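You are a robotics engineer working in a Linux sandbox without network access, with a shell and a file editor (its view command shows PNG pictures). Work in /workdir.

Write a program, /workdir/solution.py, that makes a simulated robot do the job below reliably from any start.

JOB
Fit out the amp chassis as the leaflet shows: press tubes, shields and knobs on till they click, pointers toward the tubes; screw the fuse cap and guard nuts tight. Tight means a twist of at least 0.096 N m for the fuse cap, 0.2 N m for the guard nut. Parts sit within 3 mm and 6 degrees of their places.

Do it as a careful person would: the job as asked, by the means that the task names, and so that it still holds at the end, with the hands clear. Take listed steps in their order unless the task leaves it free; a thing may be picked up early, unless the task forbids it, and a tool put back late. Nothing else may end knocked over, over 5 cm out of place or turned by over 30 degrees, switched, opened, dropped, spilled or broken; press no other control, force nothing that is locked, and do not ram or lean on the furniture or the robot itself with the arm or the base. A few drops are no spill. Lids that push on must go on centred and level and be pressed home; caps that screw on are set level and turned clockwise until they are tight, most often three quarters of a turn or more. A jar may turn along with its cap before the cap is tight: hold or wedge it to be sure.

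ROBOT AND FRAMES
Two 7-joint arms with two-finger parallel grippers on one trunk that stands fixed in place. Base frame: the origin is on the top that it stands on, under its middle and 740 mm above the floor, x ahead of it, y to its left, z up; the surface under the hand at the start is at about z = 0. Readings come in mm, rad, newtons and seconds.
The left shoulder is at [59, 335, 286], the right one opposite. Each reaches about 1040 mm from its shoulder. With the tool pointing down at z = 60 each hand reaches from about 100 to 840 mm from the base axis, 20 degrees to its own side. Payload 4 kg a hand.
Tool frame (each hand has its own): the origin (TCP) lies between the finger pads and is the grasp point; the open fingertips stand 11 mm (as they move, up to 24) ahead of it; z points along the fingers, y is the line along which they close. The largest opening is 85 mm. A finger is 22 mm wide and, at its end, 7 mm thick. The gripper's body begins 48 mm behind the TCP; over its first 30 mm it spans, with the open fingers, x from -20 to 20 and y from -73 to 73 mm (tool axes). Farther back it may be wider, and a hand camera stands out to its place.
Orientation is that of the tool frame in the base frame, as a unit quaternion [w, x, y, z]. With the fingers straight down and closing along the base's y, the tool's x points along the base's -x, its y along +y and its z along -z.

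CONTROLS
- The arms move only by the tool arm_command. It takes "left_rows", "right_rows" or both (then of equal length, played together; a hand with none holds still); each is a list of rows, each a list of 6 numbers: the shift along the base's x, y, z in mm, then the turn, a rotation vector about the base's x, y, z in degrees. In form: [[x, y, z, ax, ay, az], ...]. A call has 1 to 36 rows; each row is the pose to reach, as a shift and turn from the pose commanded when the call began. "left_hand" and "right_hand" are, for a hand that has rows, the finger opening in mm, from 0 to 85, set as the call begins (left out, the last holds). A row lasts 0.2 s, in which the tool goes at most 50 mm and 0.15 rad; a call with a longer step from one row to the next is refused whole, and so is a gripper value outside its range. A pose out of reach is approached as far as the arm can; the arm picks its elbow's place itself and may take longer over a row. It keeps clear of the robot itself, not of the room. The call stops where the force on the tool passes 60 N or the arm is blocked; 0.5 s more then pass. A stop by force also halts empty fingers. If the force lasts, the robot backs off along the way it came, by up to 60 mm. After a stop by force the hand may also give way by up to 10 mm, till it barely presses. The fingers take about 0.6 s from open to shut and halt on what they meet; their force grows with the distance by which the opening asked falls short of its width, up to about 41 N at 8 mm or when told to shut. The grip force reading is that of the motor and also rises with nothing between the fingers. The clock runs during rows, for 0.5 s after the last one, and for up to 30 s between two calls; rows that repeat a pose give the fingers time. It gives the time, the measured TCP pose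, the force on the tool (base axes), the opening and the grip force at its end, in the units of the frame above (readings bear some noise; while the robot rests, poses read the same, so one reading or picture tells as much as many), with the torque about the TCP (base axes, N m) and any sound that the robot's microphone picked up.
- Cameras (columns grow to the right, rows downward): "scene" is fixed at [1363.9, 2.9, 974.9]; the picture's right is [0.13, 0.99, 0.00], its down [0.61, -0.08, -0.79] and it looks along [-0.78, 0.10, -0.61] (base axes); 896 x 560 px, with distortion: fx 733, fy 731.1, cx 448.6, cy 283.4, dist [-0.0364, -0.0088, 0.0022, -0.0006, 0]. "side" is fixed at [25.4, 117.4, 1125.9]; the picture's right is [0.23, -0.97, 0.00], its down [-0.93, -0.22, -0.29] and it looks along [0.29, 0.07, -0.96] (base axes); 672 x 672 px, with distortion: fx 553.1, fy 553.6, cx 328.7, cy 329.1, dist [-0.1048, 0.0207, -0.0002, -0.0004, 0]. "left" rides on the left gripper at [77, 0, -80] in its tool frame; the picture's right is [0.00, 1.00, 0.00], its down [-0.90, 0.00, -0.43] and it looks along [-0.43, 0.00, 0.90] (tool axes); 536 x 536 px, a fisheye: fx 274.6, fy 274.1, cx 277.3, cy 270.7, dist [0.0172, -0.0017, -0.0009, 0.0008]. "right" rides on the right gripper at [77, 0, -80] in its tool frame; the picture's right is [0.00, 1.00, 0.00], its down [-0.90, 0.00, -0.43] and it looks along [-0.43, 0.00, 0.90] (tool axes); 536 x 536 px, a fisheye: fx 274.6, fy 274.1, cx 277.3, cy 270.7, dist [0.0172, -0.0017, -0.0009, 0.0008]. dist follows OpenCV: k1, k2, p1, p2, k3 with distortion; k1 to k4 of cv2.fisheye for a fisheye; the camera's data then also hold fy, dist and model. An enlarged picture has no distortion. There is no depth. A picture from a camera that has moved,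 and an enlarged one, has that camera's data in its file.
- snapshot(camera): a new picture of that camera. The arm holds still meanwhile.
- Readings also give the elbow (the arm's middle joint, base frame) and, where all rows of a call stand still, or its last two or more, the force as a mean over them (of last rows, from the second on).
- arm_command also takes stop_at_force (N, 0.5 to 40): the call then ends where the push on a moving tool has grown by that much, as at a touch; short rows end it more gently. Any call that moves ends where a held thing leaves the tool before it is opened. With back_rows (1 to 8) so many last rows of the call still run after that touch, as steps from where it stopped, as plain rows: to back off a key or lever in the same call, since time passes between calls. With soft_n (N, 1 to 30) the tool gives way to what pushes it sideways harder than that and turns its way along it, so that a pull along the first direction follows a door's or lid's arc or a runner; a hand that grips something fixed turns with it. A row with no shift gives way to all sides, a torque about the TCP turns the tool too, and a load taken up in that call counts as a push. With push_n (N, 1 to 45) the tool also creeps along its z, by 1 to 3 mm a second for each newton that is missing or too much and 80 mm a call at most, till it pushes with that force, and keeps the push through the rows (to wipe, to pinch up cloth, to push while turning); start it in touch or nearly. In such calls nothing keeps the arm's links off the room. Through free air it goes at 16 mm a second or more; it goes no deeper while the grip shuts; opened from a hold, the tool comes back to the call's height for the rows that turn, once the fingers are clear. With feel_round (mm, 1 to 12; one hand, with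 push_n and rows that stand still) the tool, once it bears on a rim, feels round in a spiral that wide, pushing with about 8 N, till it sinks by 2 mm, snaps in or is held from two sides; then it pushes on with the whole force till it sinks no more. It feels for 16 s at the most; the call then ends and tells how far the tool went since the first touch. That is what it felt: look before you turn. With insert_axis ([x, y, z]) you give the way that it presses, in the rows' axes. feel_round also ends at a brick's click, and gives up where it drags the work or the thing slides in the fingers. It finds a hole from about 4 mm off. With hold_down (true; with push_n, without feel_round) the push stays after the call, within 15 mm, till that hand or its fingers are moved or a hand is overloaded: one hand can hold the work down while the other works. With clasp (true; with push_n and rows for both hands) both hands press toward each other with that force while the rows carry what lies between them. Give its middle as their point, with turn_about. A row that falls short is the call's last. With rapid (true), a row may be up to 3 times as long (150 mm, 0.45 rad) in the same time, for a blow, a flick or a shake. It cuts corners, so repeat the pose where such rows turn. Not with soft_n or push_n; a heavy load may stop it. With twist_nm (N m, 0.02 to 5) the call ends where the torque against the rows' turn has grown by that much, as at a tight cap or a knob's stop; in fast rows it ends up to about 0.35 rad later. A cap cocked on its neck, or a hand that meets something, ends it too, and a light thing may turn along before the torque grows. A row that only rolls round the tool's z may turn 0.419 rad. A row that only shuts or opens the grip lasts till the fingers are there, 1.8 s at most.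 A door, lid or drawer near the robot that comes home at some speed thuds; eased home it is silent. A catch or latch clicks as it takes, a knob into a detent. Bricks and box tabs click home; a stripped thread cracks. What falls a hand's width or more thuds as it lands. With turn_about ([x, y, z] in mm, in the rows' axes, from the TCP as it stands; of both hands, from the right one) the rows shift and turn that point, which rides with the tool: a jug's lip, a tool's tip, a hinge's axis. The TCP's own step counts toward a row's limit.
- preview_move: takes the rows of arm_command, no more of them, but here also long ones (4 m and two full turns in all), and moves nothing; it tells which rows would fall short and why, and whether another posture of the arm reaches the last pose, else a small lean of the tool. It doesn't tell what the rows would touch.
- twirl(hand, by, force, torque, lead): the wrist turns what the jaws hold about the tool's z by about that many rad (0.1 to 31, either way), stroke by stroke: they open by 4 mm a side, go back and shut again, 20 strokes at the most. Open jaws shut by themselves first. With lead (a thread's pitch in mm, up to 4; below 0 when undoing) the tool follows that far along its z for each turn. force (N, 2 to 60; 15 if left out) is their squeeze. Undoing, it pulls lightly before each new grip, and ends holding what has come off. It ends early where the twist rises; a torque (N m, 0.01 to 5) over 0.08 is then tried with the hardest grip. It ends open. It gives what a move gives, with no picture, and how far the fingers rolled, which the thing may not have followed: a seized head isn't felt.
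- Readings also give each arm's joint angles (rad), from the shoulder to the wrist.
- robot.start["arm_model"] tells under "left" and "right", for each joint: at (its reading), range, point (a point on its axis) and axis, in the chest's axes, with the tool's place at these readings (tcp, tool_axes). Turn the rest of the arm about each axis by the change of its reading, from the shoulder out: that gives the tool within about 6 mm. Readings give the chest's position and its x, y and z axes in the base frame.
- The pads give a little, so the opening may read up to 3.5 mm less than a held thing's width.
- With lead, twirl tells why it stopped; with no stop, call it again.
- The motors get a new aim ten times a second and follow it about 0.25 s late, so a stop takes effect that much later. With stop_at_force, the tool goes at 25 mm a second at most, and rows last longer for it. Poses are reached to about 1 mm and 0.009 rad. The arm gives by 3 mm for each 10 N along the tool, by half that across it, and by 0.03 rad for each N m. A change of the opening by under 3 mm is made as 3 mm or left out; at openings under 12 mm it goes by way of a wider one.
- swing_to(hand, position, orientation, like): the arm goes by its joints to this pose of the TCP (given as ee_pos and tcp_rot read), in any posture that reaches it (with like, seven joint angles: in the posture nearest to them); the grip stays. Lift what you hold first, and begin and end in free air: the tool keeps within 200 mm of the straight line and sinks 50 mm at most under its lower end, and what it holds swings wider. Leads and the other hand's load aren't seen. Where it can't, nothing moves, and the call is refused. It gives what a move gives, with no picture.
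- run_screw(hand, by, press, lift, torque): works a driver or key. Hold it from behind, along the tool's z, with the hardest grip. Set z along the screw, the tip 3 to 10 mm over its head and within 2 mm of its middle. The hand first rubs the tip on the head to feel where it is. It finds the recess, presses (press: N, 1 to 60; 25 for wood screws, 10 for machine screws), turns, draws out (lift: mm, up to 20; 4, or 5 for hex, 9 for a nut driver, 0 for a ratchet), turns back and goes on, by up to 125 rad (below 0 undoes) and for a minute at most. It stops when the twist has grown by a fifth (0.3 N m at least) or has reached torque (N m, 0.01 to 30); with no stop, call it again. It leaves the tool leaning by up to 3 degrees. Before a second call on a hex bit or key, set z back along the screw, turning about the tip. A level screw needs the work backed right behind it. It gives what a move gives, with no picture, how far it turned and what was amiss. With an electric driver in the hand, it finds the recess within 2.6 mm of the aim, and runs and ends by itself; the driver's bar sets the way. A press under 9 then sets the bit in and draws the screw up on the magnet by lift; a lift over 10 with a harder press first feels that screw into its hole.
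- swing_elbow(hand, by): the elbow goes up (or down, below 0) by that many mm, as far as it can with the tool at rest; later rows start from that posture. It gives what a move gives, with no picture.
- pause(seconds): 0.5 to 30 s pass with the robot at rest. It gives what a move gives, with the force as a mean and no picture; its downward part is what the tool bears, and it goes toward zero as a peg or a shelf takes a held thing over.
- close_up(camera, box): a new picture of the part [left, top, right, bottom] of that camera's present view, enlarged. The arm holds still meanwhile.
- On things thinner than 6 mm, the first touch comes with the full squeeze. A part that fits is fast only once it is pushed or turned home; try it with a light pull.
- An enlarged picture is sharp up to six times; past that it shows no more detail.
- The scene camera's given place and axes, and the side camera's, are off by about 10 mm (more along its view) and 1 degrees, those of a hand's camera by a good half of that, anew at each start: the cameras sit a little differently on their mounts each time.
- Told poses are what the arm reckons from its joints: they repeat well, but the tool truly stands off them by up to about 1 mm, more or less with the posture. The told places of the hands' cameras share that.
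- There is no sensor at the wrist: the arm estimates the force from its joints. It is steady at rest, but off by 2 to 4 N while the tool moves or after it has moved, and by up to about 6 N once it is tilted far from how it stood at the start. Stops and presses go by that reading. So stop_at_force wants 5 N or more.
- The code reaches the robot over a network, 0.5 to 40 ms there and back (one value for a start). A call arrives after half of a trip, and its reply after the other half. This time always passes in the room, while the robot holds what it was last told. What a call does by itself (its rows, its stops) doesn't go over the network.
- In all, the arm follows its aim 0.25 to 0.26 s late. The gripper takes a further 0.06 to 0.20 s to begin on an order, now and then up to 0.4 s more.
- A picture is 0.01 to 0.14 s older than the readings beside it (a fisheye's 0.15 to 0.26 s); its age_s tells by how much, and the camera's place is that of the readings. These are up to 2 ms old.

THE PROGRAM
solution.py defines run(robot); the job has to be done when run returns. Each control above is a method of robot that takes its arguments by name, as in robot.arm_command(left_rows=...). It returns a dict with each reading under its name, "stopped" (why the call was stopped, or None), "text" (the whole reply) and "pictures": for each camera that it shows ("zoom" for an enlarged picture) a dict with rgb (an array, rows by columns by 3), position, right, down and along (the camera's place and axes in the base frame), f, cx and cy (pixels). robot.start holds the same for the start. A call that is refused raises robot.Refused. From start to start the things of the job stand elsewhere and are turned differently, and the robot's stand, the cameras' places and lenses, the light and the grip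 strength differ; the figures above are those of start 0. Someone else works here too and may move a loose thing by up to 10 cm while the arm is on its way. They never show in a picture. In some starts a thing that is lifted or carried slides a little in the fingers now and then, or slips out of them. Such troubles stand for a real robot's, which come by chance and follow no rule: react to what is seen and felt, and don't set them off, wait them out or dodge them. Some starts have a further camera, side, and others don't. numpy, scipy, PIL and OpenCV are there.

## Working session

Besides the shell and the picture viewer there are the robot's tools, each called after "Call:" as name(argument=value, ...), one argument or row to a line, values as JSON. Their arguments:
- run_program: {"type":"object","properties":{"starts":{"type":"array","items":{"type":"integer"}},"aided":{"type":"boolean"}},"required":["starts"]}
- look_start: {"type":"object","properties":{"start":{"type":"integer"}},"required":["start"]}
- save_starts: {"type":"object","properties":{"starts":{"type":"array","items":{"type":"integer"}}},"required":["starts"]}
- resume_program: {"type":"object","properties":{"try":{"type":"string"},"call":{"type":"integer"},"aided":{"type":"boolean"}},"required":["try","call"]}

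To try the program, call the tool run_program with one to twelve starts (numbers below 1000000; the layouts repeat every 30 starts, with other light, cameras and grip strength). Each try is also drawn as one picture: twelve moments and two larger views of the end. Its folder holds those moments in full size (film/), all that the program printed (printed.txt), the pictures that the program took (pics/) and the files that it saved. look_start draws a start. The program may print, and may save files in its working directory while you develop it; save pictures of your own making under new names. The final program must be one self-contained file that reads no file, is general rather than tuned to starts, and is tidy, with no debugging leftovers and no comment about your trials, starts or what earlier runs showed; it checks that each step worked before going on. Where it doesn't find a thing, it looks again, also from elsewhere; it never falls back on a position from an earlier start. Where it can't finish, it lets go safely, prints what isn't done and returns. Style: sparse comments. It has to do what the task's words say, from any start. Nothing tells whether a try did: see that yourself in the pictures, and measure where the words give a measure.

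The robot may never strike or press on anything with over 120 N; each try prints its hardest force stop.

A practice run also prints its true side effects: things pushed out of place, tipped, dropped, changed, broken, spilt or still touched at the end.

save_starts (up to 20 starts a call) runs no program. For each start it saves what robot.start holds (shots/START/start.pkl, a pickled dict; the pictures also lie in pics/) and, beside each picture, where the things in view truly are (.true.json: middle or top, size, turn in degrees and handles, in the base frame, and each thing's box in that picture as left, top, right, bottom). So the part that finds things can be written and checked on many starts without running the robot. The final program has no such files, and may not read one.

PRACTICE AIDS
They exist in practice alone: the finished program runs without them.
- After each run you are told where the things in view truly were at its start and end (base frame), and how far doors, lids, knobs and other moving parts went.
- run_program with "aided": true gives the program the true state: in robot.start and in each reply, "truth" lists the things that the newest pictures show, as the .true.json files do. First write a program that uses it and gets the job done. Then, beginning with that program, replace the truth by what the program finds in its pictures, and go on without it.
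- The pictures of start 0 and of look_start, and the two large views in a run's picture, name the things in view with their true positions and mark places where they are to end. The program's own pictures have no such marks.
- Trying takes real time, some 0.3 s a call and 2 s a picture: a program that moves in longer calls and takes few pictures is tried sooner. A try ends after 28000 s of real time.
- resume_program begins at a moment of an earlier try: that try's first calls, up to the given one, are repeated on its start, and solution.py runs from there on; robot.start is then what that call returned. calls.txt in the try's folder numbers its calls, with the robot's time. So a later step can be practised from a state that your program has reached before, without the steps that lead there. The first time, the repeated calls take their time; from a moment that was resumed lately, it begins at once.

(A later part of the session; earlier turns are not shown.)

```bash
cd /workdir; cat dev/p7_job.py; cat dev/patch.py
```

```text
# ---------------------------------------------------------------- the cell

FIXTURES = ("tube tray", "parts tray", "cable tray", "bin", "leaflet")
SURE = 0.3


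class Cell:
    """The robot's readings and what is known of the things round it."""

    def __init__(self, robot):
        self.robot, self.now, self.clicked = robot, dict(robot.start), False
        self.fixed = {kind: Thing(kind, np.eye(4)) for kind in ("table", "room", "trunk", "unseen")}
        self.loose, self.done, self.rng = [], [], np.random.default_rng(0)
        self.lost, self.failures = None, 0
        self.arms = [Arm(self, name) for name in HANDS]

    def call(self, name, **arguments):
        try:
            reply = getattr(self.robot, name)(**arguments)
        except self.robot.Refused as refusal:
            raise Trouble(f"{name} was refused: {refusal}") from None
        self.now.update(reply)
        self.clicked |= bool(re.search("heard:.*(snap|click)", reply["text"]))
        return reply

    @property
    def chassis(self):
        return self.fixed["chassis"]

    def seated(self, kind, place):
        return Thing(kind, self.chassis.pose @ frame((*place, SEATS[kind].home)))

    @property
    def things(self):
        return [*self.fixed.values(), *self.loose, *(arm.column for arm in self.arms), *(self.seated(*step) for step in self.done)]

    def besides(self, part):
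        return [thing for thing in self.things if thing is not part]

    def make_way(self, arm):
        for other in self.arms:
            if other is not arm and norm(other.q - other.parked) > 0.15:
                other.travel(other.parked)

    def arm_near(self, point):
        return self.arms[int(point[1] < 0)]

    def survey(self):
        """Find the chassis, set both cameras true by it, and find everything else."""
        arms, views = sorted(self.arms, key=lambda arm: abs(arm.pose[1, 3])), []
        for _ in range(3):
            views += arms[0].look([(290, y, 50) for y in (-110, 0, 110)], 370, views, 180)
            chassis = find_flat("chassis", views)
            if chassis and fit(chassis, views, FLAT, reaches=(25, 18, 12, 8, 5), arm=arms[0]).sureness > 0.3:
                break
        else:
            raise Trouble("the chassis is not to be seen")
        self.fixed["chassis"], views = chassis, []
        for arm in arms:
            self.calibrate(arm, arm is arms[0])
            views += self.sweep(arm)
        for kind in FIXTURES:
            if not (fixture := find_flat(kind, views)):
                views += [view for arm in arms for view in self.sweep(arm, views)]
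            if fixture := fixture or find_flat(kind, views):
                self.fixed[kind] = fit(fixture, views, FLAT, reaches=(20, 12, 8, 5, 4))
        del self.fixed["unseen"]
        self.take_in(views)

    def calibrate(self, arm, first):
        targets = apply(self.chassis.pose, [(0, 90, 60), (-40, 0, 60), (20, 90, 60), (-50, -70, 60)] * 2)
        seen = Thing("chassis", self.chassis.pose)
        fit(seen, arm.look(targets, 250), vec(9, 9, 9, 1e-5, 1e-5, 1), reaches=(22, 16, 12, 8, 5, 4, 3, 3), arm=arm)
        if first:
            self.chassis.pose = lifted(seen.pose, -seen.pose[2, 3])
        arm.shift += self.chassis.pose[:3, 3] - seen.pose[:3, 3]

    def sweep(self, arm, earlier=()):
        x, y = self.chassis.pose[:2, 3]
        places = [(-150, 60), (20, 20), (150, 150), (160, 330), (120, 480), (0, 500), (-160, 470), (0, 330), (-170, 250), (0, 230)]
        return arm.look([(max(x + a, 130), y + arm.side * b, 10) for a, b in places], 380, earlier, 180)

    def take_in(self, views, near=UP, radius=70):
        """Add what the views show to the loose parts, and forget what was known near a point."""
        seated, fixed, fresh = [self.seated(*step) for step in self.done], list(self.fixed.values()), []
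        for part in sorted((p for kind in PARTS for p in find_parts(kind, views, fixed)), key=lambda part: -part.sureness):
            if clearance(part.middle[None, None], 0, fixed)[0] > -2 and not any(same_place(part, t) for t in seated + fresh):
                fresh.append(part)
        kept = [part for part in self.loose if norm(part.middle - near) > radius]
        self.loose = kept + [part for part in fresh if not any(same_place(part, t) for t in kept)]

    def inspect(self, point, distance=200):
        views = self.arm_near(point).look([point] * 3, distance)
        self.take_in(views, point)
        return views

    def left_over(self, kind):
        """The loose parts of a kind, and how many more there must be."""
        count = PARTS[kind] - sum(step[0] == kind for step in self.done)
        parts = sorted((part for part in self.loose if part.kind == kind), key=lambda part: -part.sureness)[:count]
        return parts, count - len(parts)

    def seek(self, kind, near, spare=0):
        """Look about, first near a point, till no more than the spare parts of a kind are missing."""
        views = []
        for arm in sorted(self.arms, key=lambda arm: arm is not self.arm_near(near)) * 2:
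            if self.left_over(kind)[1] > spare:
                views += self.sweep(arm, views)
                self.take_in(views[-20:], near, 0)

    def find(self, kind):
        """A loose part of the kind, seen from close by."""
        where = self.chassis.middle
        for _ in range(6):
            parts, missing = self.left_over(kind)
            self.seek(kind, where, len(parts) + missing - 1)
            if not (parts := self.left_over(kind)[0]):
                break
            guess = max(parts, key=lambda part: part.middle[2] + 30 * self.failures * self.rng.random())
            if part := self.closer(guess):
                return part
            where = guess.middle
        raise Trouble(f"no {kind} is to be found")

    def closer(self, part):
        self.inspect(part.middle, 300 if part.kind == "guard" else 200)
        seen = [p for p in self.loose if p.kind == part.kind and p.sureness > SURE and norm(p.middle - part.middle) < 50]
        return min(seen, key=lambda p: norm(p.middle - part.middle), default=None)

    def grasps(self, part):
        """After failures the order is shuffled, so that another grasp gets its turn."""
        options = grasps(part, self.besides(part))
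        luck = {id(grasp.hold): self.rng.normal(0, 0.5 * min(self.failures, 3)) for grasp in options}
        return sorted((grasp._replace(cost=grasp.cost + luck[id(grasp.hold)]) for grasp in options), key=lambda grasp: grasp.cost)


def same_place(a, b):
    if a.kind == b.kind == "guard":
        return True
    return min(a.distance(b.middle[None])[0], b.distance(a.middle[None])[0]) < 2


# ---------------------------------------------------------------- handling

def pick(cell, plan):
    arm, part, grasp, hold = plan.arm, plan.part, plan.grasp, plan.grasp.hold
    cell.make_way(arm)
    arm.grip(grasp.opening)
    arm.travel(picking(arm, grasp, arm.obstacles(part))[0])
    before = part.pose
    view = arm.picture(part.middle, {"guard": 180, **dict.fromkeys(SMALL, 80)}.get(part.kind, 130))
    fit(part, [view.suited(part.kind)], vec(0.3, 0.3, 0.01, 1e-4, 1e-4, 0.005), reaches=(5, 4, 3))
    if part.sureness < 0.25 or norm(part.pose[:3, 3] - before[:3, 3]) > 6:
        raise Trouble(f"the {part.kind} is not where it was")
    tool = part.pose @ inv(before) @ grasp.tool
    arm.line(backed(tool, 45))
    for _ in range(2):
        if not arm.line(tool, step=3, stop_at_force=7):
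            break
    if reached := norm(arm.pose[:3, 3] - tool[:3, 3]) < 2.5:
        arm.grip(hold.width - 10)
    if not reached or abs(arm.width - hold.width) > 3.5:
        let_go(arm, grasp.opening)
        raise Trouble(f"the fingers missed the {part.kind}")
    cell.loose.remove(part)
    off, arm.held, arm.gripped = inv(arm.pose) @ tool, part, arm.width
    arm.in_hand = frame(off[:3, 3] * (1, 0, 1), turn(rotvec(off[:3, :3]) * (0, 1, 0))) @ hold.pose
    if arm.line(lifted(arm.aim, 70), step=5, stop_at_force=25):
        let_go(arm, grasp.opening)
        raise Trouble(f"the {part.kind} does not come up")


def let_go(arm, opening=None):
    if arm.held:
        arm.held.pose = arm.load
        arm.cell.loose.append(arm.held)
    arm.held = None
    arm.grip(opening or arm.width + 9)
    arm.line(backed(arm.aim, 60), step=10)


def bring(arm, goal):
    """Carry the held part to above the goal; the tool's pose at the goal."""
    _, tool, q = placing(arm, Hold(arm.in_hand, arm.gripped, 0, 0), goal, arm.obstacles(), 0.3)
    arm.travel(q)
    return tool


def put_down(arm, goal):
    arm.sink(lifted(bring(arm, goal), -4))
    let_go(arm)


def push(cell, part, yielding=()):
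    """Shove the part to where it can be grasped; whether there was a way."""
    if not (found := best_push(cell.arms, part, cell.besides(part), yielding)):
        return False
    arm, q, start, stroke, rolls = found
    cell.make_way(arm)
    arm.grip(0)
    arm.travel(q)
    arm.line(backed(start, 45))
    stopped = arm.line(lifted(start, -6 * rolls), step=3, stop_at_force=6)
    if rolls:
        arm.line(shifted(arm.aim, stroke), step=3, push_n=5)
    elif not stopped:
        arm.line(shifted(start, stroke), step=4, stop_at_force=9)
    part.pose = shifted(part.pose, (arm.pose[:3, 3] - start[:3, 3]) * (1, 1, 0) / (1 + rolls))
    arm.line(backed(shifted(arm.aim, -2 * (not rolls) * unit(stroke)), 60), step=10)
    return True


def relocate(cell, part, goal=None):
    """Put the part somewhere else, and so that it can go on from there to the goal if there is one."""
    things = cell.besides(part)
    options = cell.grasps(part)
    for rest in rests(part, cell.arms, things) if options else ():
        plan = best_plan(cell.arms, part, options, rest, things, 6)
        if plan and (goal is None or leads_on(cell, Thing(part.kind, rest.poses[0]), goal, things)):
            pick(cell, plan)
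            put_down(plan.arm, rest)
            return True
    return False


def make_room(cell, part, goal):
    if relocate(cell, part, goal) or push(cell, part):
        return
    skin = apply(part.pose, part.skin())
    for other in sorted((t for t in cell.loose if t is not part), key=lambda t: t.distance(skin).min())[:3]:
        if other.distance(skin).min() < 70 and (other := cell.closer(other)) and (relocate(cell, other) or push(cell, other)):
            return
    if not (part := cell.closer(part)) or not push(cell, part, cell.loose):
        raise Trouble("there is no way to take the next part")


def leads_on(cell, part, goal, things):
    if part.axis[2] < 0.5 and goal.slant < 45:
        goal = next(rests(part, cell.arms, things))
    return best_plan(cell.arms, part, grasps(part, things), goal, things, 1)


def recover(cell):
    """After trouble, put down what a hand holds, and look for what has slipped out."""
    for arm in cell.arms:
        if arm.held:
            arm.line(lifted(arm.aim, 30), step=10, stop_at_force=15)
            arm.held.pose, hold = arm.load, Hold(arm.in_hand, arm.gripped, 0, 0)
            goals = (rest for rest in rests(arm.held, cell.arms, cell.things) if placing(arm, hold, rest, arm.obstacles())[0] < np.inf)
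            if not (goal := next(goals, None)):
                raise Trouble(f"there is no place to put the {arm.held.kind} down")
            put_down(arm, goal)
    if part := cell.lost:
        cell.lost, below = None, part.middle * (1, 1, 0) + 40 * UP
        cell.inspect(below, 320)
        cell.seek(part.kind, below)


# ---------------------------------------------------------------- fitting

def insert(cell, arm, kind, goal):
    """Lower the held part into its seat."""
    seat = SEATS[kind]
    low = lifted(bring(arm, goal), seat.rest - seat.home - 3)
    arm.picture(arm.load[:3, 3], 150)
    cell.clicked, caught = False, (seat.ledge - seat.rest) / 2 + 3
    if arm.sink(low) > caught:
        arm.through([arm.aim] * 3, push_n=10, feel_round=4, insert_axis=[0, 0, -1])
        if arm.sink(lifted(arm.aim, low[2, 3] - arm.aim[2, 3])) > caught:
            arm.line(lifted(arm.aim, seat.over - arm.load[2, 3]), step=5, stop_at_force=15)
            raise Trouble(f"the {kind} does not go into its seat")


def come_over(cell, part, options, goal, opening):
    """Bring the better hand to above a part in its seat; the arm, and the tool's pose for the hold."""
    things = cell.besides(part)
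    plans = [(*placing(arm, hold, goal, things + arm.other.aside), arm, hold) for arm in cell.arms for hold in options]
    _, tool, q, arm, _ = min(plans, key=lambda plan: plan[0] + plan[4].cost + norm(plan[3].pose[:3, 3] - part.middle) / 300)
    cell.make_way(arm)
    arm.grip(opening)
    arm.travel(q)
    return arm, tool


def press_on_top(cell, part, home):
    hold = Hold(frame((0, 0, tip(0) + home.high[2] + 2), DOWN), 0, 0, 0)
    arm, tool = come_over(cell, part, [hold], Goal(home.pose @ spins(15), 25), 0)
    arm.sink(lifted(tool, -4))
    arm.press(46)
    arm.line(backed(arm.aim, 60))


def screw(cell, part, home):
    """Run the part down stroke by stroke, till the pads slip on it against the full twist."""
    seat, width = SEATS[part.kind], BANDS[part.kind][0][2]
    goal = Goal(home.pose @ spins(6), 35, screwed=True)
    arm, tool = come_over(cell, part, [hold for hold in holds(part.kind) if hold.slant == 0], goal, width + 9)
    things, ends = arm.obstacles(part), []
    for way in (-5, 5):
        end, q = 3 * way, arm.kin.track(arm.q, tool)[0]
        while abs(end) < 90:
            q, reached = arm.kin.track(q, pose := goal.rolled(tool, end + way))
            if not reached or arm.kin.slack(q) < 0.1 or hand_gap(pose[None], width + 9, things)[0] < 1:
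                break
            end += way
        ends.append(end)

    def roll(start, end, opening):
        high = lifted(tool, max(height, 0))
        arm.through([goal.rolled(high, by) for by in np.linspace(start, end, int(abs(end - start) / 8) + 2)[1:]], opening)
        return arm.read("ft_torque")[2]

    height, at, met = np.clip(part.pose[2, 3], seat.home, seat.rest) - seat.home, 0, 0
    if not arm.line(lifted(tool, height), step=4, stop_at_force=9):
        while height > -3 and met < 2:
            roll(at, ends[0], None if at else width + 9)
            twist, at, gripped = roll(*ends, width - 10), ends[1], arm.width
            arm.grip(width + 9)
            height -= (ends[1] - ends[0]) / 360
            met = met + 1 if twist - arm.read("ft_torque")[2] > TIGHT and height < 1.5 else 0
            if abs(gripped - width) > 3:
                break
    let_go(arm, width + 9)
    if met < 2:
        raise Trouble(f"the {part.kind} does not get tight")


def sits(part, home, slack=3):
    off = inv(home.pose) @ part.pose
    return norm(off[:2, 3]) < slack and angle(off[:3, 2], UP) < 3 * slack and -4 < off[2, 3] < 10


def install(cell, kind, place):
    seat, home = SEATS[kind], cell.seated(kind, place)
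    part = next((part for part in cell.loose if part.kind == kind and kind in THREADED and sits(part, home)), None)
    if not part:
        part = cell.find(kind)
        home = cell.seated(kind, place)
        goal = Goal(home.pose @ symmetries(kind), seat.over - seat.home, seat.slant)
        if not (plan := best_plan(cell.arms, part, cell.grasps(part), goal, cell.besides(part))):
            return make_room(cell, part, goal)
        pick(cell, plan)
        insert(cell, plan.arm, kind, goal)
        if kind in CLICKING:
            plan.arm.press(28)
        let_go(plan.arm)
        plan.arm.picture(home.middle, 150)
    try:
        if kind in THREADED:
            screw(cell, part, home)
        if kind in CLICKING and not cell.clicked:
            press_on_top(cell, part, home)
        if kind in CLICKING and not cell.clicked:
            raise Trouble(f"the {kind} does not click")
    except Trouble:
        cell.inspect(home.middle)
        raise
    cell.loose.remove(part)
    cell.done.append((kind, place))


def run(robot):
    cell = Cell(robot)
    steps = [(kind, place) for kind, seat in SEATS.items() for place in seat.places]
    try:
        cell.survey()
        for step in steps:
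            cell.failures = 0
            for _ in range(12):
                try:
                    recover(cell)
                    install(cell, *step)
                except Trouble as trouble:
                    print(trouble)
                    cell.failures += 1
                if step in cell.done:
                    break
            else:
                break
        recover(cell)
        cell.make_way(None)
    except Trouble as trouble:
        print(trouble)
    missing = [kind for kind, place in steps if (kind, place) not in cell.done]
    print("Not done: " + ", ".join(missing) if missing else "All parts are fitted.")
import os,pickle,time,builtins,traceback,sys
np.set_printoptions(precision=1,suppress=True,linewidth=200)
_NAME={'power tube':'power tube','rectifier tube':'rectifier','preamp tube':'preamp tube','tube shield':'shield','guard nut':'guard nut','fuse cap':'fuse cap','fuse':'fuse','pointer knob':'knob','tube guard':'guard'}
class D: cell=None; shots=[]; n=0; truth=[]; f=None; extra=True; cpu=0; last=None
def log(*a):
    if D.f is None: D.f=open('log.txt','w'); os.makedirs('im',exist_ok=True)
    builtins.print(f"{D.n} {D.cell.now['t']:.0f}" if D.cell else '',*a,file=D.f,flush=True)
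def print(*a):
    log('!!',*a)
    if str(a[0]).startswith(('Not','All')): builtins.print(*a,D.cell.now['t'])
def versus(kind,T):
    c=apply(T,(3*(kind=='knob'),0,Thing(kind,T).high[2]/2)); L=[t for t in D.truth if _NAME.get(t['name'])==kind]; own=f'{c} t{angle(T[:3,2],UP):.1f}'
    if not L: return own
    t=min(L,key=lambda t:norm(c-t['centre'])); d=c-t['centre']
    if kind=='knob' and norm(d)>20: return own
    return own+f" err{d} dt{angle(T[:3,2],UP)-t['tilt']:.1f}"+(f" dyaw{(yaw_of(T)-t['yaw'])%180-90:.1f}" if kind in('knob','guard') else '')
_call=Cell.call
def call(s,name,**k):
    D.cell=s; cpu=time.process_time()-D.cpu
    try: r=_call(s,name,**k)
    except Trouble as e: log('REFUSED',name,e,np.array(k.get('like',0))); raise
    D.n+=1; D.truth=r.get('truth',D.truth); D.last=r; h=k.get('hand') or ('left' if 'left_rows' in k else 'right' if 'right_rows' in k else None)
    if h:
        arm=s.arms[HANDS.index(h)]; who=[f.name for f in traceback.extract_stack()[-8:-1] if f.name not in('call','through','line','swing','follow','travel','w')][-2:]
        note=[l[:150] for l in r['text'].split('\n') if l.startswith(('heard','stopped','fingers','felt','feel','note','since'))]
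        if who[-1:]==['roll'] or who[:1]==['screw']: note.append(str([(t['centre'][2],t['yaw']) for t in D.truth if t['name'] in('guard nut','fuse cap') and norm(np.array(t['centre'])-arm.pose[:3,3])<40]))
        log('  ',name[:5],h[0],*who,arm.pose[:3,3],'d',arm.pose[:3,3]-(np.array(k['position'])+arm.bias if 'position' in k else arm.aim[:3,3]+k[h+'_rows'][-1][:3]),'F',arm.read('force'),f"Mz{arm.read('ft_torque')[2]:.2f} w{arm.width}",*note,'| '+versus(arm.held.kind,arm.load) if arm.held else '',f'cpu{cpu:.0f}' if cpu>3 else '')
        if k.get('feel_round') or name=='twirl': log('TEXT',[l for l in r['text'].split('\n') if not l.startswith(('left_','right_','t:','chest'))])
    D.cpu=time.process_time()
    return r
Cell.call=call
def keep(z,**k):
    c=D.cell; cv2.imwrite(f'im/{len(D.shots)}.jpg',z['rgb'][...,::-1],[cv2.IMWRITE_JPEG_QUALITY,96,cv2.IMWRITE_JPEG_SAMPLING_FACTOR,cv2.IMWRITE_JPEG_SAMPLING_FACTOR_444])
    D.shots.append(dict(k,f=z['f'],c=vec(z['cx'],z['cy'])-.5,call=D.n,t=c.now['t'],truth=D.truth,loose=[(p.kind,p.pose,getattr(p,'sureness',0)) for p in c.loose],done=list(c.done),held=[(a.held.kind,a.load,a.name) for a in c.arms if a.held],arms=[(a.pose,a.width,a.q) for a in c.arms]))
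    if len(D.shots)%10==0: dump()
def dump():
    c=D.cell; pickle.dump(dict(shots=D.shots,fixed={k:t.pose for k,t in c.fixed.items()},mount={a.name:a.mount for a in c.arms},shift={a.name:a.shift for a in c.arms}),open('shots.pkl','wb'))
_picture=Arm.picture
def picture(s,target,half=135):
    v=_picture(s,target,half); tag=[f.name for f in traceback.extract_stack()[-6:-1] if f.name not in('look','w','picture')][-1]
    keep(D.last['pictures']['zoom'],hand=s.name,tool=shifted(v.tool,-s.shift),w=s.width,tag=tag,target=np.array(target)); log('   pic',len(D.shots)-1,tag)
    return v
Arm.picture=picture
def scene(target,tag,half=70):
    S=D.cell.robot.start['pictures']['scene']; R=np.column_stack([S['right'],S['down'],S['along']]); X=(target+20*UP-S['position'])@R; u,v=(X[:2]/X[2]*S['f']+(S['cx'],S['cy'])).astype(int).tolist()
    z=D.cell.call('close_up',camera='scene',box=[u-half,v-half,u+half,v+half])['pictures']['zoom']
    keep(z,hand='scene',tool=frame(z['position'],Rotation.from_matrix(np.column_stack([z['right'],z['down'],z['along']])).as_matrix()),w=85,tag=tag,target=np.array(target))
def wrapped(owner,name,before=None,after=None):
    f=owner[name] if isinstance(owner,dict) else getattr(owner,name)
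    def w(*a,**k):
        if before: before(*a,**k)
        r=f(*a,**k)
        if after: after(r,*a,**k)
        return r
    owner.__setitem__(name,w) if isinstance(owner,dict) else setattr(owner,name,w)
G=globals()
wrapped(G,'install',lambda c,k,p:log('== install',k,p))
wrapped(G,'relocate',lambda c,p,g=None:log('== relocate',p.kind),lambda r,*a:log('== relocated',r))
wrapped(G,'best_push',None,lambda r,a,p,*t:log('== push',p.kind,r and (r[0].name,r[2][:3,3],r[3],r[4])))
wrapped(G,'pick',lambda c,p:log(f'== pick {p.arm.name} slant{p.grasp.hold.slant} w{p.grasp.hold.width} open{p.grasp.opening} tilt{tilt(p.grasp.tool):.0f} cost{p.cost:.1f} hold',p.grasp.hold.pose[:3,3]))
wrapped(G,'screw',lambda c,p,h:log('== screw',p.kind))
wrapped(G,'press_on_top',lambda c,p,h:log('== top',p.kind))
wrapped(Cell,'closer',None,lambda r,c,p:log('== closer',p.kind,p.middle,'->',r and f'{versus(r.kind,r.pose)} s{r.sureness:.2f}'))
wrapped(Cell,'survey',None,lambda r,c:log('== survey',c.chassis.pose[:2,3],yaw_of(c.chassis.pose),[a.shift for a in c.arms],*[f'\n     {p.kind} {versus(p.kind,p.pose)} s{p.sureness:.2f}' for p in c.loose]))
_run=run
def run(robot):
    try: _run(robot)
    except Exception: log(traceback.format_exc()); builtins.print(traceback.format_exc()[-600:])
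    finally:
        if D.cell: dump()
        for t in D.truth: log('END',t['name'],t['centre'],t['tilt'],t['yaw'])
```

```bash
cd /workdir; cat dev/lg.sh; for s in 1 2 3 4 5 6 7 8 9 10; do echo "== $s: $(grep -c REFUSED runs/017_start$s/log.txt) refused, $(grep -c 'stopped on its way' runs/017_start$s/log.txt) stopped, swings $(grep -c ' swing ' runs/017_start$s/log.txt)"; done; cat runs/017_start*/log.txt | grep REFUSED | sed 's/^[0-9]* [0-9]* //' | sed 's/\[.*//' | sort | uniq -c | sort -rn | head
```

```text
#!/bin/bash
# lg.sh run [from to]: events only, or calls in a range
f=$(ls -d /workdir/runs/$1*/ | head -1)log.txt
if [ -z "$2" ]; then grep -E "==|!!|Error|REFUSED" $f | cut -c1-${W:-130}; else awk -v a=$2 -v b=$3 '$1>=a && $1<=b' $f | grep -v "  pic" | sed -E 's/stopped in row ([0-9]+) \((left|right) hand\): (.{28})[^|]*/STOP\1 \3 /; s/ +/ /g; s/through //; s/arm_c //' | cut -c1-${W:-200}; fi
== 1: 6 refused, 0 stopped, swings 304
== 2: 53 refused, 0 stopped, swings 528
== 3: 4 refused, 0 stopped, swings 261
== 4: 9 refused, 0 stopped, swings 307
== 5: 3 refused, 0 stopped, swings 1063
== 6: 5 refused, 1 stopped, swings 877
== 7: 3 refused, 1 stopped, swings 824
== 8: 64 refused, 3 stopped, swings 498
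== 9: 3 refused, 2 stopped, swings 787
== 10: 1 refused, 0 stopped, swings 597
    151 REFUSED swing_to swing_to was refused: it found no way there; nothing moved 
```

```bash
cd /workdir; ls runs/017_start2; head -c 1500 runs/017_start2/calls.txt; grep -n REFUSED runs/017_start2/log.txt | cut -c1-260 | head -20
```

```text
calls.txt
film
film.png
im
log.txt
pics
printed.txt
shots.pkl
solution.py
1 3.3 s swing_to
2 6.4 s swing_to
3 9.4 s swing_to
4 12.5 s swing_to
5 19.4 s swing_to
6 21.2 s swing_to
7 21.2 s close_up
8 26.3 s swing_to
9 26.3 s close_up
10 30.2 s swing_to
11 30.2 s close_up
12 32.5 s swing_to
13 32.5 s close_up
14 35.9 s swing_to
15 35.9 s close_up
16 38.3 s swing_to
17 38.3 s close_up
18 44.4 s swing_to
19 44.4 s close_up
20 49.0 s swing_to
21 53.5 s swing_to
22 55.2 s swing_to
23 55.2 s close_up
24 57.3 s swing_to
25 57.3 s close_up
26 60.6 s swing_to
27 60.6 s close_up
28 65.5 s swing_to
29 65.5 s close_up
30 68.2 s swing_to
31 68.2 s close_up
32 74.1 s swing_to
33 74.1 s close_up
34 77.5 s swing_to
35 77.5 s close_up
36 79.0 s swing_to
37 82.8 s swing_to
38 83.9 s swing_to
39 83.9 s close_up
40 86.7 s swing_to
41 86.7 s close_up
42 89.0 s swing_to
43 89.0 s close_up
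44 94.2 s swing_to
45 99.2 s swing_to
46 99.2 s close_up
47 107.1 s swing_to
48 107.2 s close_up
49 113.2 s swing_to
50 113.3 s close_up
51 116.7 s swing_to
52 116.7 s close_up
53 126.8 s swing_to
54 130.7 s swing_to
55 134.6 s swing_to
56 134.7 s close_up
57 137.6 s swing_to
58 137.7 s close_up
59 141.7 s swing_to
60 145.5 s swing_to
61 145.5 s close_up
62 152.2 s swing_to
63 152.2 s close_up
64 155.3 s swing_to
65 155.3 s close_up
66 157.0 s swing_to
67 157.0 s close_up
68 162.8 s swing_to
69 162.9 s close_up
70 172.7 s swing_to
71 172.7 s close_up
72 175.0 s swing_to
73 175.0 s close_up
74 178.8 s swing_to
75 178.8 s close_up
76 181.6 s swing_to
77 181.6 s close_up
78 183.9 s swing_t222:188 398 REFUSED swing_to swing_to was refused: it found no way there; nothing moved [ 0.9  0.3  0.6  2.  -1.5 -0.7  0.1]
254:216 460 REFUSED swing_to swing_to was refused: it found no way there; nothing moved [1.  0.6 0.  1.1 0.  1.4 0.5]
255:216 460 REFUSED swing_to swing_to was refused: it found no way there; nothing moved [-0.4  0.1 -0.8  1.7 -0.2  1.2  0.5]
870:781 1684 REFUSED swing_to swing_to was refused: it found no way there; nothing moved [ 1.   0.1  1.   1.9 -3.  -0.7  0.2]
926:830 1786 REFUSED swing_to swing_to was refused: it found no way there; nothing moved [ 0.1  0.6 -0.   2.   0.2  0.5 -1.9]
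927:830 1786 REFUSED swing_to swing_to was refused: it found no way there; nothing moved [-0.1  0.6  0.1  2.   0.8  0.1 -1.5]
958:856 1846 REFUSED swing_to swing_to was refused: it found no way there; nothing moved [ 1.1  0.9 -0.5  1.  -0.7 -0.8  1.3]
998:892 1921 REFUSED swing_to swing_to was refused: it found no way there; nothing moved [-0.6  0.5  0.   2.1  1.6  0.3 -0.6]
1070:949 2054 REFUSED swing_to swing_to was refused: it found no way there; nothing moved [ 0.7  0.2  0.4  2.  -1.7 -0.5  0.5]
1072:950 2057 REFUSED swing_to swing_to was refused: it found no way there; nothing moved [ 0.7  0.2  0.4  2.  -1.7 -0.5  0.5]
1161:1029 2230 REFUSED swing_to swing_to was refused: it found no way there; nothing moved [ 1.2  1.2 -0.7  0.6 -2.5 -1.6 -0.1]
1187:1049 2300 REFUSED swing_to swing_to was refused: it found no way there; nothing moved [ 1.2  1.2 -0.7  0.6 -2.5 -1.6 -0.1]
1189:1050 2302 REFUSED swing_to swing_to was refused: it found no way there; nothing moved [ 1.2  1.2 -0.7  0.6 -2.5 -1.6 -0.1]
1191:1051 2304 REFUSED swing_to swing_to was refused: it found no way there; nothing moved [ 1.2  1.2 -0.7  0.6 -2.5 -1.6 -0.1]
1193:1052 2305 REFUSED swing_to swing_to was refused: it found no way there; nothing moved [ 1.2  1.2 -0.7  0.6 -2.5 -1.6 -0.1]
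1219:1072 2370 REFUSED swing_to swing_to was refused: it found no way there; nothing moved [ 1.2  1.2 -0.7  0.6 -2.5 -1.6 -0.1]
1221:1073 2373 REFUSED swing_to swing_to was refused: it found no way there; nothing moved [ 1.2  1.2 -0.7  0.6 -2.5 -1.6 -0.1]
1223:1074 2374 REFUSED swing_to swing_to was refused: it found no way there; nothing moved [ 1.2  1.2 -0.7  0.6 -2.5 -1.6 -0.1]
1225:1075 2376 REFUSED swing_to swing_to was refused: it found no way there; nothing moved [ 1.2  1.2 -0.7  0.6 -2.5 -1.6 -0.1]
1227:1076 2376 REFUSED swing_to swing_to was refused: it found no way there; nothing moved [ 1.2  1.2 -0.7  0.6 -2.5 -1.6 -0.1]
```

```bash
cd /workdir; W=170 dev/lg.sh 017_start2 1022 1090 | head -70; grep -h REFUSED runs/017_start*/log.txt | sed 's/.*moved//' | sort | uniq -c | sort -rn | head -70 | awk '{printf "%s   ", $0; if (NR%2==0) print ""}'
```

```text
1022 2202 swing l [401.2 26.9 388.6] d [ 0.4 0.5 -0.5] F [ 3.3 -0.5 -1.8] Mz-0.37 w40.5 
1023 2205 swing l [669.9 386.9 583.3] d [ 0.2 0.9 -0.4] F [ 3. -0.5 -1.8] Mz-0.33 w40.5 
1024 2208 swing l [395.3 799.5 499.2] d [-0.4 0.2 -0.3] F [ 0.7 -0.9 0.4] Mz-0.13 w40.5 
1025 2212 swing l [131.3 687.2 402.4] d [ 0.1 -0.6 -0.4] F [ 1.3 -0.9 -1.4] Mz-0.02 w40.5 
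1026 2213 r pick grip [ 132.4 -687.7 403.3] d [ 0.3 -0.3 0.4] F [-1.7 -1.5 -1.6] Mz0.01 w76.8 
1027 2219 swing r pick [ 694.8 -586.3 834.2] d [ 0. -0.3 0.1] F [1.4 3.1 3.9] Mz-0.47 w76.8 
1028 2224 swing r pick [ 589.4 -219.1 528.1] d [-0.5 0.5 -0.4] F [-0.3 1. -1.9] Mz0.01 w76.8 
1029 2230 swing r relocate pick [284.2 324.2 101.7] d [-0.2 -0.1 -1.1] F [-1.1 -0.8 -2. ] Mz0.08 w76.8 
1029 2230 REFUSED swing_to swing_to was refused: it found no way there; nothing moved [ 1.2 1.2 -0.7 0.6 -2.5 -1.6 -0.1]
1029 2230 !! swing_to was refused: it found no way there; nothing moved
1029 2230 == install shield (-16, 165)
1030 2232 swing r look make_way [636.3 328.5 265. ] d [-0.4 0.5 0.7] F [ 0.2 1.8 -0.7] Mz-0.15 w76.8 
1031 2236 swing r look make_way [363.3 534.1 647.5] d [ 0.1 -0.3 0.5] F [ 2.9 -0.6 -1.1] Mz0.57 w76.8 
1032 2240 swing r look make_way [-32.3 261.9 858.1] d [-0.1 -0.4 0.3] F [ 0.2 -0.3 -0.1] Mz0.07 w76.8 
1033 2245 swing r look make_way [508.6 -82. 588.4] d [0.3 0.2 0.1] F [ 1.7 -0.5 -1.8] Mz0.48 w76.8 
1034 2247 swing r [ 471.6 -473.9 460. ] d [-0.2 -0.3 -0.5] F [ 0.7 1.1 -0.5] Mz0.08 w76.8 
1035 2250 swing r [ 131.6 -687. 403.2] d [-0.5 0.4 0.3] F [-0.8 -0.2 -0.2] Mz0.02 w76.8 
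1036 2254 swing l inspect look [218.2 338.6 115.7] d [-0.1 0.3 -0.3] F [ 1. -3. -1.7] Mz-0.28 w40.5 
1038 2258 swing l inspect look [469. 191.5 209.7] d [-0.4 -0.1 -0.4] F [ 1.8 -0.5 -2.1] Mz-0.37 w40.5 
1039 2263 swing l inspect look [194.8 298.7 257.4] d [ 0. -0.1 -0. ] F [ 0.4 -1.7 -3.5] Mz0.01 w40.5 
1040 2265 swing l inspect look [195.1 298.8 127.2] d [ 0.3 0. -0.2] F [ 1.3 -0.1 1.4] Mz-0.01 w40.5 
1042 2268 swing l inspect look [202.6 332.2 170.5] d [-0.3 -0.3 0.4] F [ 0.6 -3.5 -1.5] Mz-0.40 w40.5 
1043 2268 == closer shield [184.6 300.9 15.9] -> [184.4 302.7 15.9] t90.0 err[ 0.4 1.7 -0.1] dt0.0 s0.56
1043 2268 == relocate shield
1043 2268 == pick right slant180 w62.5 open76.5 tilt8 cost4.3 hold [ 0. 31.3 10.5]
1044 2277 swing l [492. 508.6 293. ] d [ 0.3 0.9 -0. ] F [ 1.6 0.3 -1.2] Mz-0.28 w40.5 cpu6
1045 2280 swing l [416.8 800.3 441.3] d [-0.2 0.5 -0. ] F [ 2.4 -0.9 1. ] Mz-0.07 w40.5 
1046 2284 swing l pick make_way [131.3 687.7 402.6] d [ 0. -0.1 -0.2] F [ 1.1 -0.6 -0.9] Mz-0.23 w40.5 
1047 2289 swing r pick [ 765.7 -453.6 776.6] d [ 0.2 -0.5 -0.1] F [1.4 2.4 1.3] Mz-0.34 w76.8 
1048 2294 swing r pick [650.6 15.9 559.7] d [-0.5 0.5 -0.6] F [ 1.2 2.8 -0.8] Mz-0.21 w76.8 
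1049 2300 swing r relocate pick [573.9 252.1 279.1] d [-0.1 0.5 0. ] F [ 0.8 2.3 -1.4] Mz-0.02 w76.8 
1049 2300 REFUSED swing_to swing_to was refused: it found no way there; nothing moved [ 1.2 1.2 -0.7 0.6 -2.5 -1.6 -0.1]
1050 2302 swing r pick [384.1 313.6 168.6] d [-0.5 -0.2 -0.4] F [ 0.3 1.2 -1. ] Mz0.09 w76.8 
1050 2302 REFUSED swing_to swing_to was refused: it found no way there; nothing moved [ 1.2 1.2 -0.7 0.6 -2.5 -1.6 -0.1]
1051 2304 swing r [283.6 319.8 122.8] d [-0.6 -0.2 -0.3] F [ 0. -0.3 -0.7] Mz0.27 w76.8 
1051 2304 REFUSED swing_to swing_to was refused: it found no way there; nothing moved [ 1.2 1.2 -0.7 0.6 -2.5 -1.6 -0.1]
1052 2305 swing r [233.8 317.2 102.4] d [ 0.2 -0.3 -0.4] F [0.3 2. 0.9] Mz0.02 w76.8 
1052 2305 REFUSED swing_to swing_to was refused: it found no way there; nothing moved [ 1.2 1.2 -0.7 0.6 -2.5 -1.6 -0.1]
1052 2305 !! swing_to was refused: it found no way there; nothing moved
1052 2305 == install shield (-16, 165)
1053 2307 swing r look make_way [519.7 313.1 185.4] d [ 0.2 -0.3 -0.3] F [-1.4 1.9 -0.9] Mz-0.09 w76.8 
1054 2311 swing r look make_way [104.5 22.1 197.5] d [ 0.1 0.1 -0.1] F [-2.2 1.5 -1.6] Mz0.05 w76.8 
1055 2314 swing r [477.9 123.7 368.2] d [ 0.8 -0.2 -0.5] F [-0.7 -1.3 -1.4] Mz0.09 w76.8 
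1056 2317 swing r [ 659.9 -111.3 523.3] d [-0. -0.5 0.3] F [ 2.8 2.5 -1.1] Mz0.03 w76.8 
1057 2320 swing r [ 567. -460.5 451.9] d [-0. -1. -0.4] F [ 1.3 2.2 -0.7] Mz-0.02 w76.8 
1058 2323 swing r [ 131.6 -687.2 403.3] d [-0.5 0.2 0.4] F [-0.9 -0.2 -1.5] Mz0.09 w76.8 
1059 2326 swing l inspect look [217.7 339.5 115.4] d [-0.4 -0.5 -0.6] F [ 3. -0.3 -0.9] Mz-0.20 w40.5 
1061 2331 swing l inspect look [498.7 174.8 242.2] d [-0.2 0.1 -0.1] F [ 3.5 2.4 -2. ] Mz-0.61 w40.5 
1062 2336 swing l inspect look [219.9 295.4 300.1] d [-0.2 0.3 0. ] F [ 0.6 -1.1 -1.4] Mz-0.12 w40.5 
1063 2338 swing l inspect look [220.1 295.6 169.8] d [ 0. 0.5 -0.3] F [-0.2 -3. 0. ] Mz-0.16 w40.5 
1065 2340 swing l inspect look [202.5 334.5 169.7] d [-0.1 0.3 -0.4] F [ 2.9 -1.4 -2.1] Mz-0.24 w40.5 
1066 2340 == closer shield [184.4 302.7 15.9] -> [184.7 301.8 15.9] t90.0 err[ 0.7 0.8 -0.1] dt0.0 s0.57
1066 2340 == relocate shield
1066 2340 == pick right slant180 w62.5 open76.5 tilt8 cost4.7 hold [ 0. 31.3 10.5]
1067 2350 swing l [488.9 513.8 291.7] d [ 0.2 0.4 -0.2] F [ 3. -0.3 -0.3] Mz-0.20 w40.5 cpu6
1068 2352 swing l [412.4 802.7 440.1] d [-0.1 0.1 0. ] F [ 1.3 -0.3 0.7] Mz-0.24 w40.5 
1069 2357 swing l pick make_way [131.5 687.6 403.2] d [ 0.2 -0.2 0.4] F [ 1.2 -1.5 -0.1] Mz-0.02 w40.5 
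1070 2362 swing r pick [ 610.2 -235.5 415.9] d [ 0.1 0.2 -0.2] F [ 1.6 0.2 -1.1] Mz0.13 w76.8 
1071 2366 swing r pick [139.2 425. 418.4] d [0.5 0.2 0.3] F [ 0.9 -3.2 -1.2] Mz-0.15 w76.8 
1072 2370 swing r pick [369.1 558. 363.2] d [ 0. 0.6 -0.3] F [ 1.4 -1.1 -0.1] Mz0.49 w76.8 
1072 2370 REFUSED swing_to swing_to was refused: it found no way there; nothing moved [ 1.2 1.2 -0.7 0.6 -2.5 -1.6 -0.1]
1073 2373 swing r [344. 465. 183.1] d [-0.7 0.1 0.1] F [ 2. -1. -0.6] Mz0.45 w76.8 
1073 2373 REFUSED swing_to swing_to was refused: it found no way there; nothing moved [ 1.2 1.2 -0.7 0.6 -2.5 -1.6 -0.1]
1074 2374 swing r [274.8 391.3 113.8] d [ 0.6 0.3 -0.4] F [-0.2 0. -1.3] Mz0.26 w76.8 
1074 2374 REFUSED swing_to swing_to was refused: it found no way there; nothing moved [ 1.2 1.2 -0.7 0.6 -2.5 -1.6 -0.1]
1075 2376 swing r [231.1 351.6 95. ] d [0.5 0.5 0.9] F [-1.6 0.2 -0.3] Mz0.00 w76.8 
1075 2376 REFUSED swing_to swing_to was refused: it found no way there; nothing moved [ 1.2 1.2 -0.7 0.6 -2.5 -1.6 -0.1]
1076 2376 swing r [208.5 331.3 88.4] d [0.6 0.2 0.1] F [-0.6 1.6 -0.8] Mz0.00 w76.8 
1076 2376 REFUSED swing_to swing_to was refused: it found no way there; nothing moved [ 1.2 1.2 -0.7 0.6 -2.5 -1.6 -0.1]
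1076 2376 !! swing_to was refused: it found no way there; nothing moved
     24  [ 1.2  1.2 -0.7  0.6 -2.5 -1.6 -0.1]        11  [-1.9 -1.1  2.3  1.4  0.9  1.6  2.7]   
      9  [ 1.2  1.3 -0.7  0.5 -2.5 -1.6 -0.1]         4  [ 1.2  1.2 -0.7  0.5 -2.5 -1.6 -0.1]   
      3  [-1.9 -1.1  2.3  1.4  0.9  1.6 -0.5]         3  [-1.9 -1.1  2.3  1.4  0.9  1.6 -0.4]   
      3  [ 1.2  1.2 -1.2  1.4  1.1  1.8  2.5]         2  [-3.  -1.2 -0.8  0.2 -0.3  1.1  3. ]   
      2  [-2.7 -0.9 -0.8  0.7  0.7  0.9  1.9]         2  [-2.7 -0.8 -0.9  0.5 -0.1  1.2  2.9]   
      2  [-2.6 -0.8 -0.9  1.3  1.3  1.8  2.8]         2  [-2.4 -1.6  0.1  0.8  0.4  1.3  2.6]   
      2  [-2.4 -0.8 -1.1  1.2  2.3  1.1  3. ]         2  [-2.4 -0.2  1.3  0.9  1.1  1.5  2.8]   
      2  [-2.3 -1.5 -1.3  0.9  1.1  1.6  2.7]         2  [-2.3 -1.2  0.7  1.   0.6  1.5  2.7]   
      2  [-2.3 -1.  -1.4  1.   1.   1.7  2.6]         2  [-2.3  0.7 -1.8  2.  -1.9  1.5  0.6]   
      2  [-2.2 -1.3 -0.5  0.1  0.3  1.3  2.5]         2  [-0.6  0.1 -1.1  1.7 -0.3  1.  -1.5]   
      2  [-0.1  0.1 -0.1  2.3 -1.4  0.4 -0.6]         2  [ 1.3  0.4 -2.4  0.9  0.9 -1.3  2.7]   
      2  [ 1.2  1.2 -1.2  1.4  1.1  1.8 -0.6]         2  [ 0.9  0.6 -0.2  1.7 -1.3 -0.5 -0.2]   
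      2  [ 0.7  0.2  0.4  2.  -1.7 -0.5  0.5]         2  [ 0.4  0.8 -1.7  0.7 -0.9  0.3 -0.2]   
      1  [1.7 0.5 1.4 0.3 1.6 0.7 2.4]         1  [1.  0.7 0.7 1.3 2.4 1.  2.6]   
      1  [1.  0.6 0.  1.1 0.  1.4 0.5]         1  [0.4 0.6 0.2 1.8 0.  0.7 2.2]   
      1  [0.1 0.2 0.6 1.5 1.9 1.2 1.2]         1  [-3.  -0.5 -3.   1.2  3.  -0.8 -1.6]   
      1  [-2.8 -1.3 -0.8  1.3  1.9  1.9  2.8]         1  [-2.7 -1.  -0.8  1.3  1.6  1.8  2.8]   
      1  [-2.5 -0.2  1.3  0.9  1.   1.4  2.8]         1  [-2.4 -1.4  0.5  0.9  0.4  1.4  2.7]   
      1  [-2.3 -1.3 -1.4  1.   1.1  1.7  2.6]         1  [-2.2 -0.8 -1.4  1.1  0.9  1.7  2.6]   
      1  [-2.2 -0.2  0.9  1.   1.5  1.7  2.8]         1  [-2.1 -1.3 -0.1  0.3  0.4  1.3  2.1]   
      1  [-2.1 -0.7  1.1  0.7  0.9 -0.4  2.7]         1  [-1.9 -1.1  2.2  1.4  0.9  1.6  2.7]   
      1  [-1.9 -1.   2.2  1.4  0.8  1.6  2.6]         1  [-1.9  0.5 -2.1  1.8 -1.8  1.2  0.5]   
      1  [-1.7 -1.2 -0.6  0.6  1.1  1.1 -1.1]         1  [-0.7  0.7 -0.5  1.8 -1.8 -0.4  1.3]   
      1  [-0.6  0.5  0.   2.1  1.6  0.3 -0.6]         1  [-0.4  0.8 -0.5  1.6 -2.5 -0.9  1. ]   
      1  [-0.4  0.6  0.2  1.9 -0.8  1.6 -0.5]         1  [-0.4  0.1 -0.8  1.7 -0.2  1.2  0.5]   
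      1  [-0.3  0.3 -0.4  2.1 -1.5 -0.9 -1. ]         1  [-0.2 -0.6  0.2  0.9  2.6  0.5 -0.9]   
      1  [-0.2  0.7  0.   2.  -0.9  1.3 -0.4]         1  [-0.1  0.6  0.1  2.  -1.3  0.5  0.1]   
      1  [-0.1  0.6  0.1  2.   0.8  0.1 -1.5]         1  [ 3.   0.1 -1.3  2.5 -3.  -0.3  2.1]   
      1  [ 1.4  0.2 -0.   2.1 -2.3 -0.9 -2. ]         1  [ 1.3  0.8 -0.5  1.8  1.2  1.6  0.5]   
      1  [ 1.2  1.1 -1.2  1.3  1.   1.9  2.6]         1  [ 1.2  1.  -0.5  0.8 -1.5 -0.5 -1.1]   
      1  [ 1.2  0.9 -0.3  1.2 -0.8 -0.3  1.1]         1  [ 1.2  0.9 -0.3  1.  -1.   0.  -1.1]   
      1  [ 1.2  0.7 -1.   1.2 -1.7 -1.7  1.4]         1  [ 1.2  0.7 -0.2  1.2 -0.5  0.5 -1.2]   
      1  [ 1.2  0.5 -0.   1.8  1.1  0.8  0.4]         1  [ 1.1  1.1 -0.8  0.9 -2.4 -1.3 -0.2]   
      1  [ 1.1  0.9 -0.5  1.  -0.7 -0.8  1.3]         1  [ 1.1  0.6 -0.2  1.8 -1.3 -0.9  0.9]   
      1  [ 1.   0.4 -0.   2.2  1.2 -0.3 -0.1]         1  [ 1.   0.2  0.1  2.2 -1.8 -0.3 -2.3]   
```

```bash
cd /workdir; grep -B1 -E "REFUSED|stopped on its way" runs/017_start8/log.txt | grep -v "^--" | sed 's/swing_to swing_to was refused: it found no way there; nothing moved//; s/ F \[.*//' | tr -s ' ' | cut -c1-110 | awk 'NR%1==0' | head -75
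```

```text
141 315 swing l insert bring [441.3 380.4 231.1] d [0.4 0.7 2. ]
141 315 REFUSED [-0.2 0.7 0. 2. -0.9 1.3 -0.4]
141 315 REFUSED [ 0. 0.3 0.2 2.2 -1.5 0.6 -0.1]
172 374 swing l insert bring [567.4 399.4 513. ] d [-0.2 0.2 0.5]
172 374 REFUSED [-3. -0.5 -3. 1.2 3. -0.8 -1.6]
176 386 swing l [567.4 -9.8 757. ] d [0.5 0.7 0. ]
176 386 REFUSED [ 1.2 0.5 -0. 1.8 1.1 0.8 0.4]
176 386 REFUSED [ 0.2 0.3 -0.7 1.6 1.5 0.3 -0.1]
622 1332 swing l put_down bring [622.9 552.8 141.1] d [-0.6 -0.2 -0.6]
622 1332 REFUSED [-0.4 0.8 -0.5 1.6 -2.5 -0.9 1. ]
622 1332 REFUSED [-0.7 0.7 -0.5 1.8 -1.8 -0.4 1.3]
961 2023 swing r pick [ 83. 121.1 197.1] d [-0.2 0.5 -0.3]
961 2023 REFUSED [ 1.2 1.2 -1.2 1.4 1.1 1.8 2.5]
961 2023 REFUSED [ 1.2 1.1 -1.2 1.3 1. 1.9 2.6]
977 2070 swing r pick [ 437.6 -435.3 863.5] d [ 0.4 0.8 -0.2]
977 2070 !! the right arm stopped on its way
992 2111 swing r [ -33.4 -607.1 624.7] d [ 0.3 0.1 -0.5]
992 2111 REFUSED [-2.6 -0.8 -0.9 1.3 1.3 1.8 2.8]
993 2112 swing r [ -22.5 -481.3 755.4] d [0.2 0.6 0.3]
993 2112 REFUSED [-2.6 -0.8 -0.9 1.3 1.3 1.8 2.8]
995 2115 swing r [ 80.2 -333.2 840.2] d [-0.3 0.3 0.3]
995 2115 REFUSED [-2.8 -1.3 -0.8 1.3 1.9 1.9 2.8]
995 2115 REFUSED [-2.7 -1. -0.8 1.3 1.6 1.8 2.8]
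1002 2133 swing r install pick [-25.5 120.7 189.4] d [-0.1 -0.2 0.1]
1002 2133 REFUSED [-1.9 -1.1 2.3 1.4 0.9 1.6 -0.5]
1003 2134 swing r pick [ 35.8 117.2 132. ] d [-0.6 -0.2 0.5]
1003 2134 REFUSED [-1.9 -1.1 2.3 1.4 0.9 1.6 -0.5]
1004 2135 swing r [ 68.4 110.7 105.5] d [ 0.3 -0.1 -0.2]
1004 2135 REFUSED [-1.9 -1.1 2.3 1.4 0.9 1.6 -0.5]
1005 2140 swing r look make_way [-155.9 218.4 617.8] d [0.1 0.3 0.2]
1005 2140 REFUSED [-2.2 -1.3 -0.5 0.1 0.3 1.3 2.5]
1006 2143 swing r [122.7 192. 846.6] d [-0.1 -0.6 0.7]
1006 2143 REFUSED [-2.2 -1.3 -0.5 0.1 0.3 1.3 2.5]
1006 2143 REFUSED [-2.1 -1.3 -0.1 0.3 0.4 1.3 2.1]
1026 2196 swing r pick [ 83.1 120.8 197.8] d [0.1 0.1 0.4]
1026 2196 REFUSED [ 1.2 1.2 -1.2 1.4 1.1 1.8 2.5]
1027 2197 swing r pick [ 93.4 113.6 139.5] d [ 0. -0.4 0.3]
1027 2197 REFUSED [ 1.2 1.2 -1.2 1.4 1.1 1.8 2.5]
1044 2245 swing r pick [ 129.1 -632.7 927. ] d [ 0.1 0.2 -0.1]
1044 2245 REFUSED [-2.7 -0.9 -0.8 0.7 0.7 0.9 1.9]
1045 2246 swing r [ 244.1 -522.7 1021.1] d [-0.4 0.1 -0.8]
1045 2246 REFUSED [-2.7 -0.9 -0.8 0.7 0.7 0.9 1.9]
1052 2262 swing r [-16.1 127.7 177.2] d [ 0.3 -0.3 -0.6]
1052 2262 REFUSED [-1.9 -1.1 2.3 1.4 0.9 1.6 2.7]
1053 2263 swing r pick [ 39. 123.9 125.2] d [-0.2 0.2 -0.4]
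1053 2263 REFUSED [-1.9 -1.1 2.3 1.4 0.9 1.6 2.7]
1054 2264 swing r [ 67.6 118.2 101.7] d [-0.2 0.5 -0.4]
1054 2264 REFUSED [-1.9 -1.1 2.3 1.4 0.9 1.6 2.7]
1055 2267 swing r look make_way [-78. 180.6 467.8] d [0. 0.2 0.2]
1055 2267 REFUSED [-2.3 -1.2 0.7 1. 0.6 1.5 2.7]
1056 2269 swing r [-98.1 172.6 540.3] d [0.1 0. 0.6]
1056 2269 REFUSED [-2.3 -1.2 0.7 1. 0.6 1.5 2.7]
1058 2271 swing r [-33.9 162.9 636.3] d [ 0.4 -0.3 0.1]
1058 2271 REFUSED [-2.4 -1.6 0.1 0.8 0.4 1.3 2.6]
1058 2271 REFUSED [-2.4 -1.4 0.5 0.9 0.4 1.4 2.7]
1060 2273 swing r [115.8 146.6 711.5] d [-0.1 -0.7 0.3]
1060 2273 REFUSED [-2.4 -1.6 0.1 0.8 0.4 1.3 2.6]
1078 2326 swing r install pick [ 46.8 -186.5 336.3] d [-0.1 0. -0.5]
1078 2326 !! the right arm stopped on its way
1096 2382 swing r pick [ 301. -320.7 931.1] d [0.3 0.2 0.3]
1096 2382 REFUSED [-2.1 -0.7 1.1 0.7 0.9 -0.4 2.7]
1100 2394 swing r [-250. 156.7 476.3] d [-0.1 -0.3 -0. ]
1100 2394 REFUSED [-1.9 -1.1 2.3 1.4 0.9 1.6 2.7]
1101 2396 swing r pick [-108.9 162. 206.9] d [ 0. -0.1 -0.1]
1101 2396 REFUSED [-1.9 -1.1 2.3 1.4 0.9 1.6 2.7]
1102 2397 swing r [ -8.3 135.6 121.2] d [-0.4 -0.2 -0.1]
1102 2397 REFUSED [-1.9 -1.1 2.3 1.4 0.9 1.6 2.7]
1102 2397 REFUSED [-1.9 -1. 2.2 1.4 0.8 1.6 2.6]
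1104 2402 swing r look make_way [ 83.6 202.2 806.2] d [ 0.2 -0.2 -0.1]
1104 2402 REFUSED [-2.2 -0.2 0.9 1. 1.5 1.7 2.8]
1104 2402 REFUSED [-2.4 -0.2 1.3 0.9 1.1 1.5 2.8]
1105 2403 swing r [ 7.5 181.8 779.2] d [-0.1 0.6 -0.5]
1105 2403 REFUSED [-2.4 -0.2 1.3 0.9 1.1 1.5 2.8]
1105 2403 REFUSED [-2.5 -0.2 1.3 0.9 1. 1.4 2.8]
1123 2455 swing r pick [ 233.7 -538.8 721. ] d [ 0. 0.2 -0.1]
```

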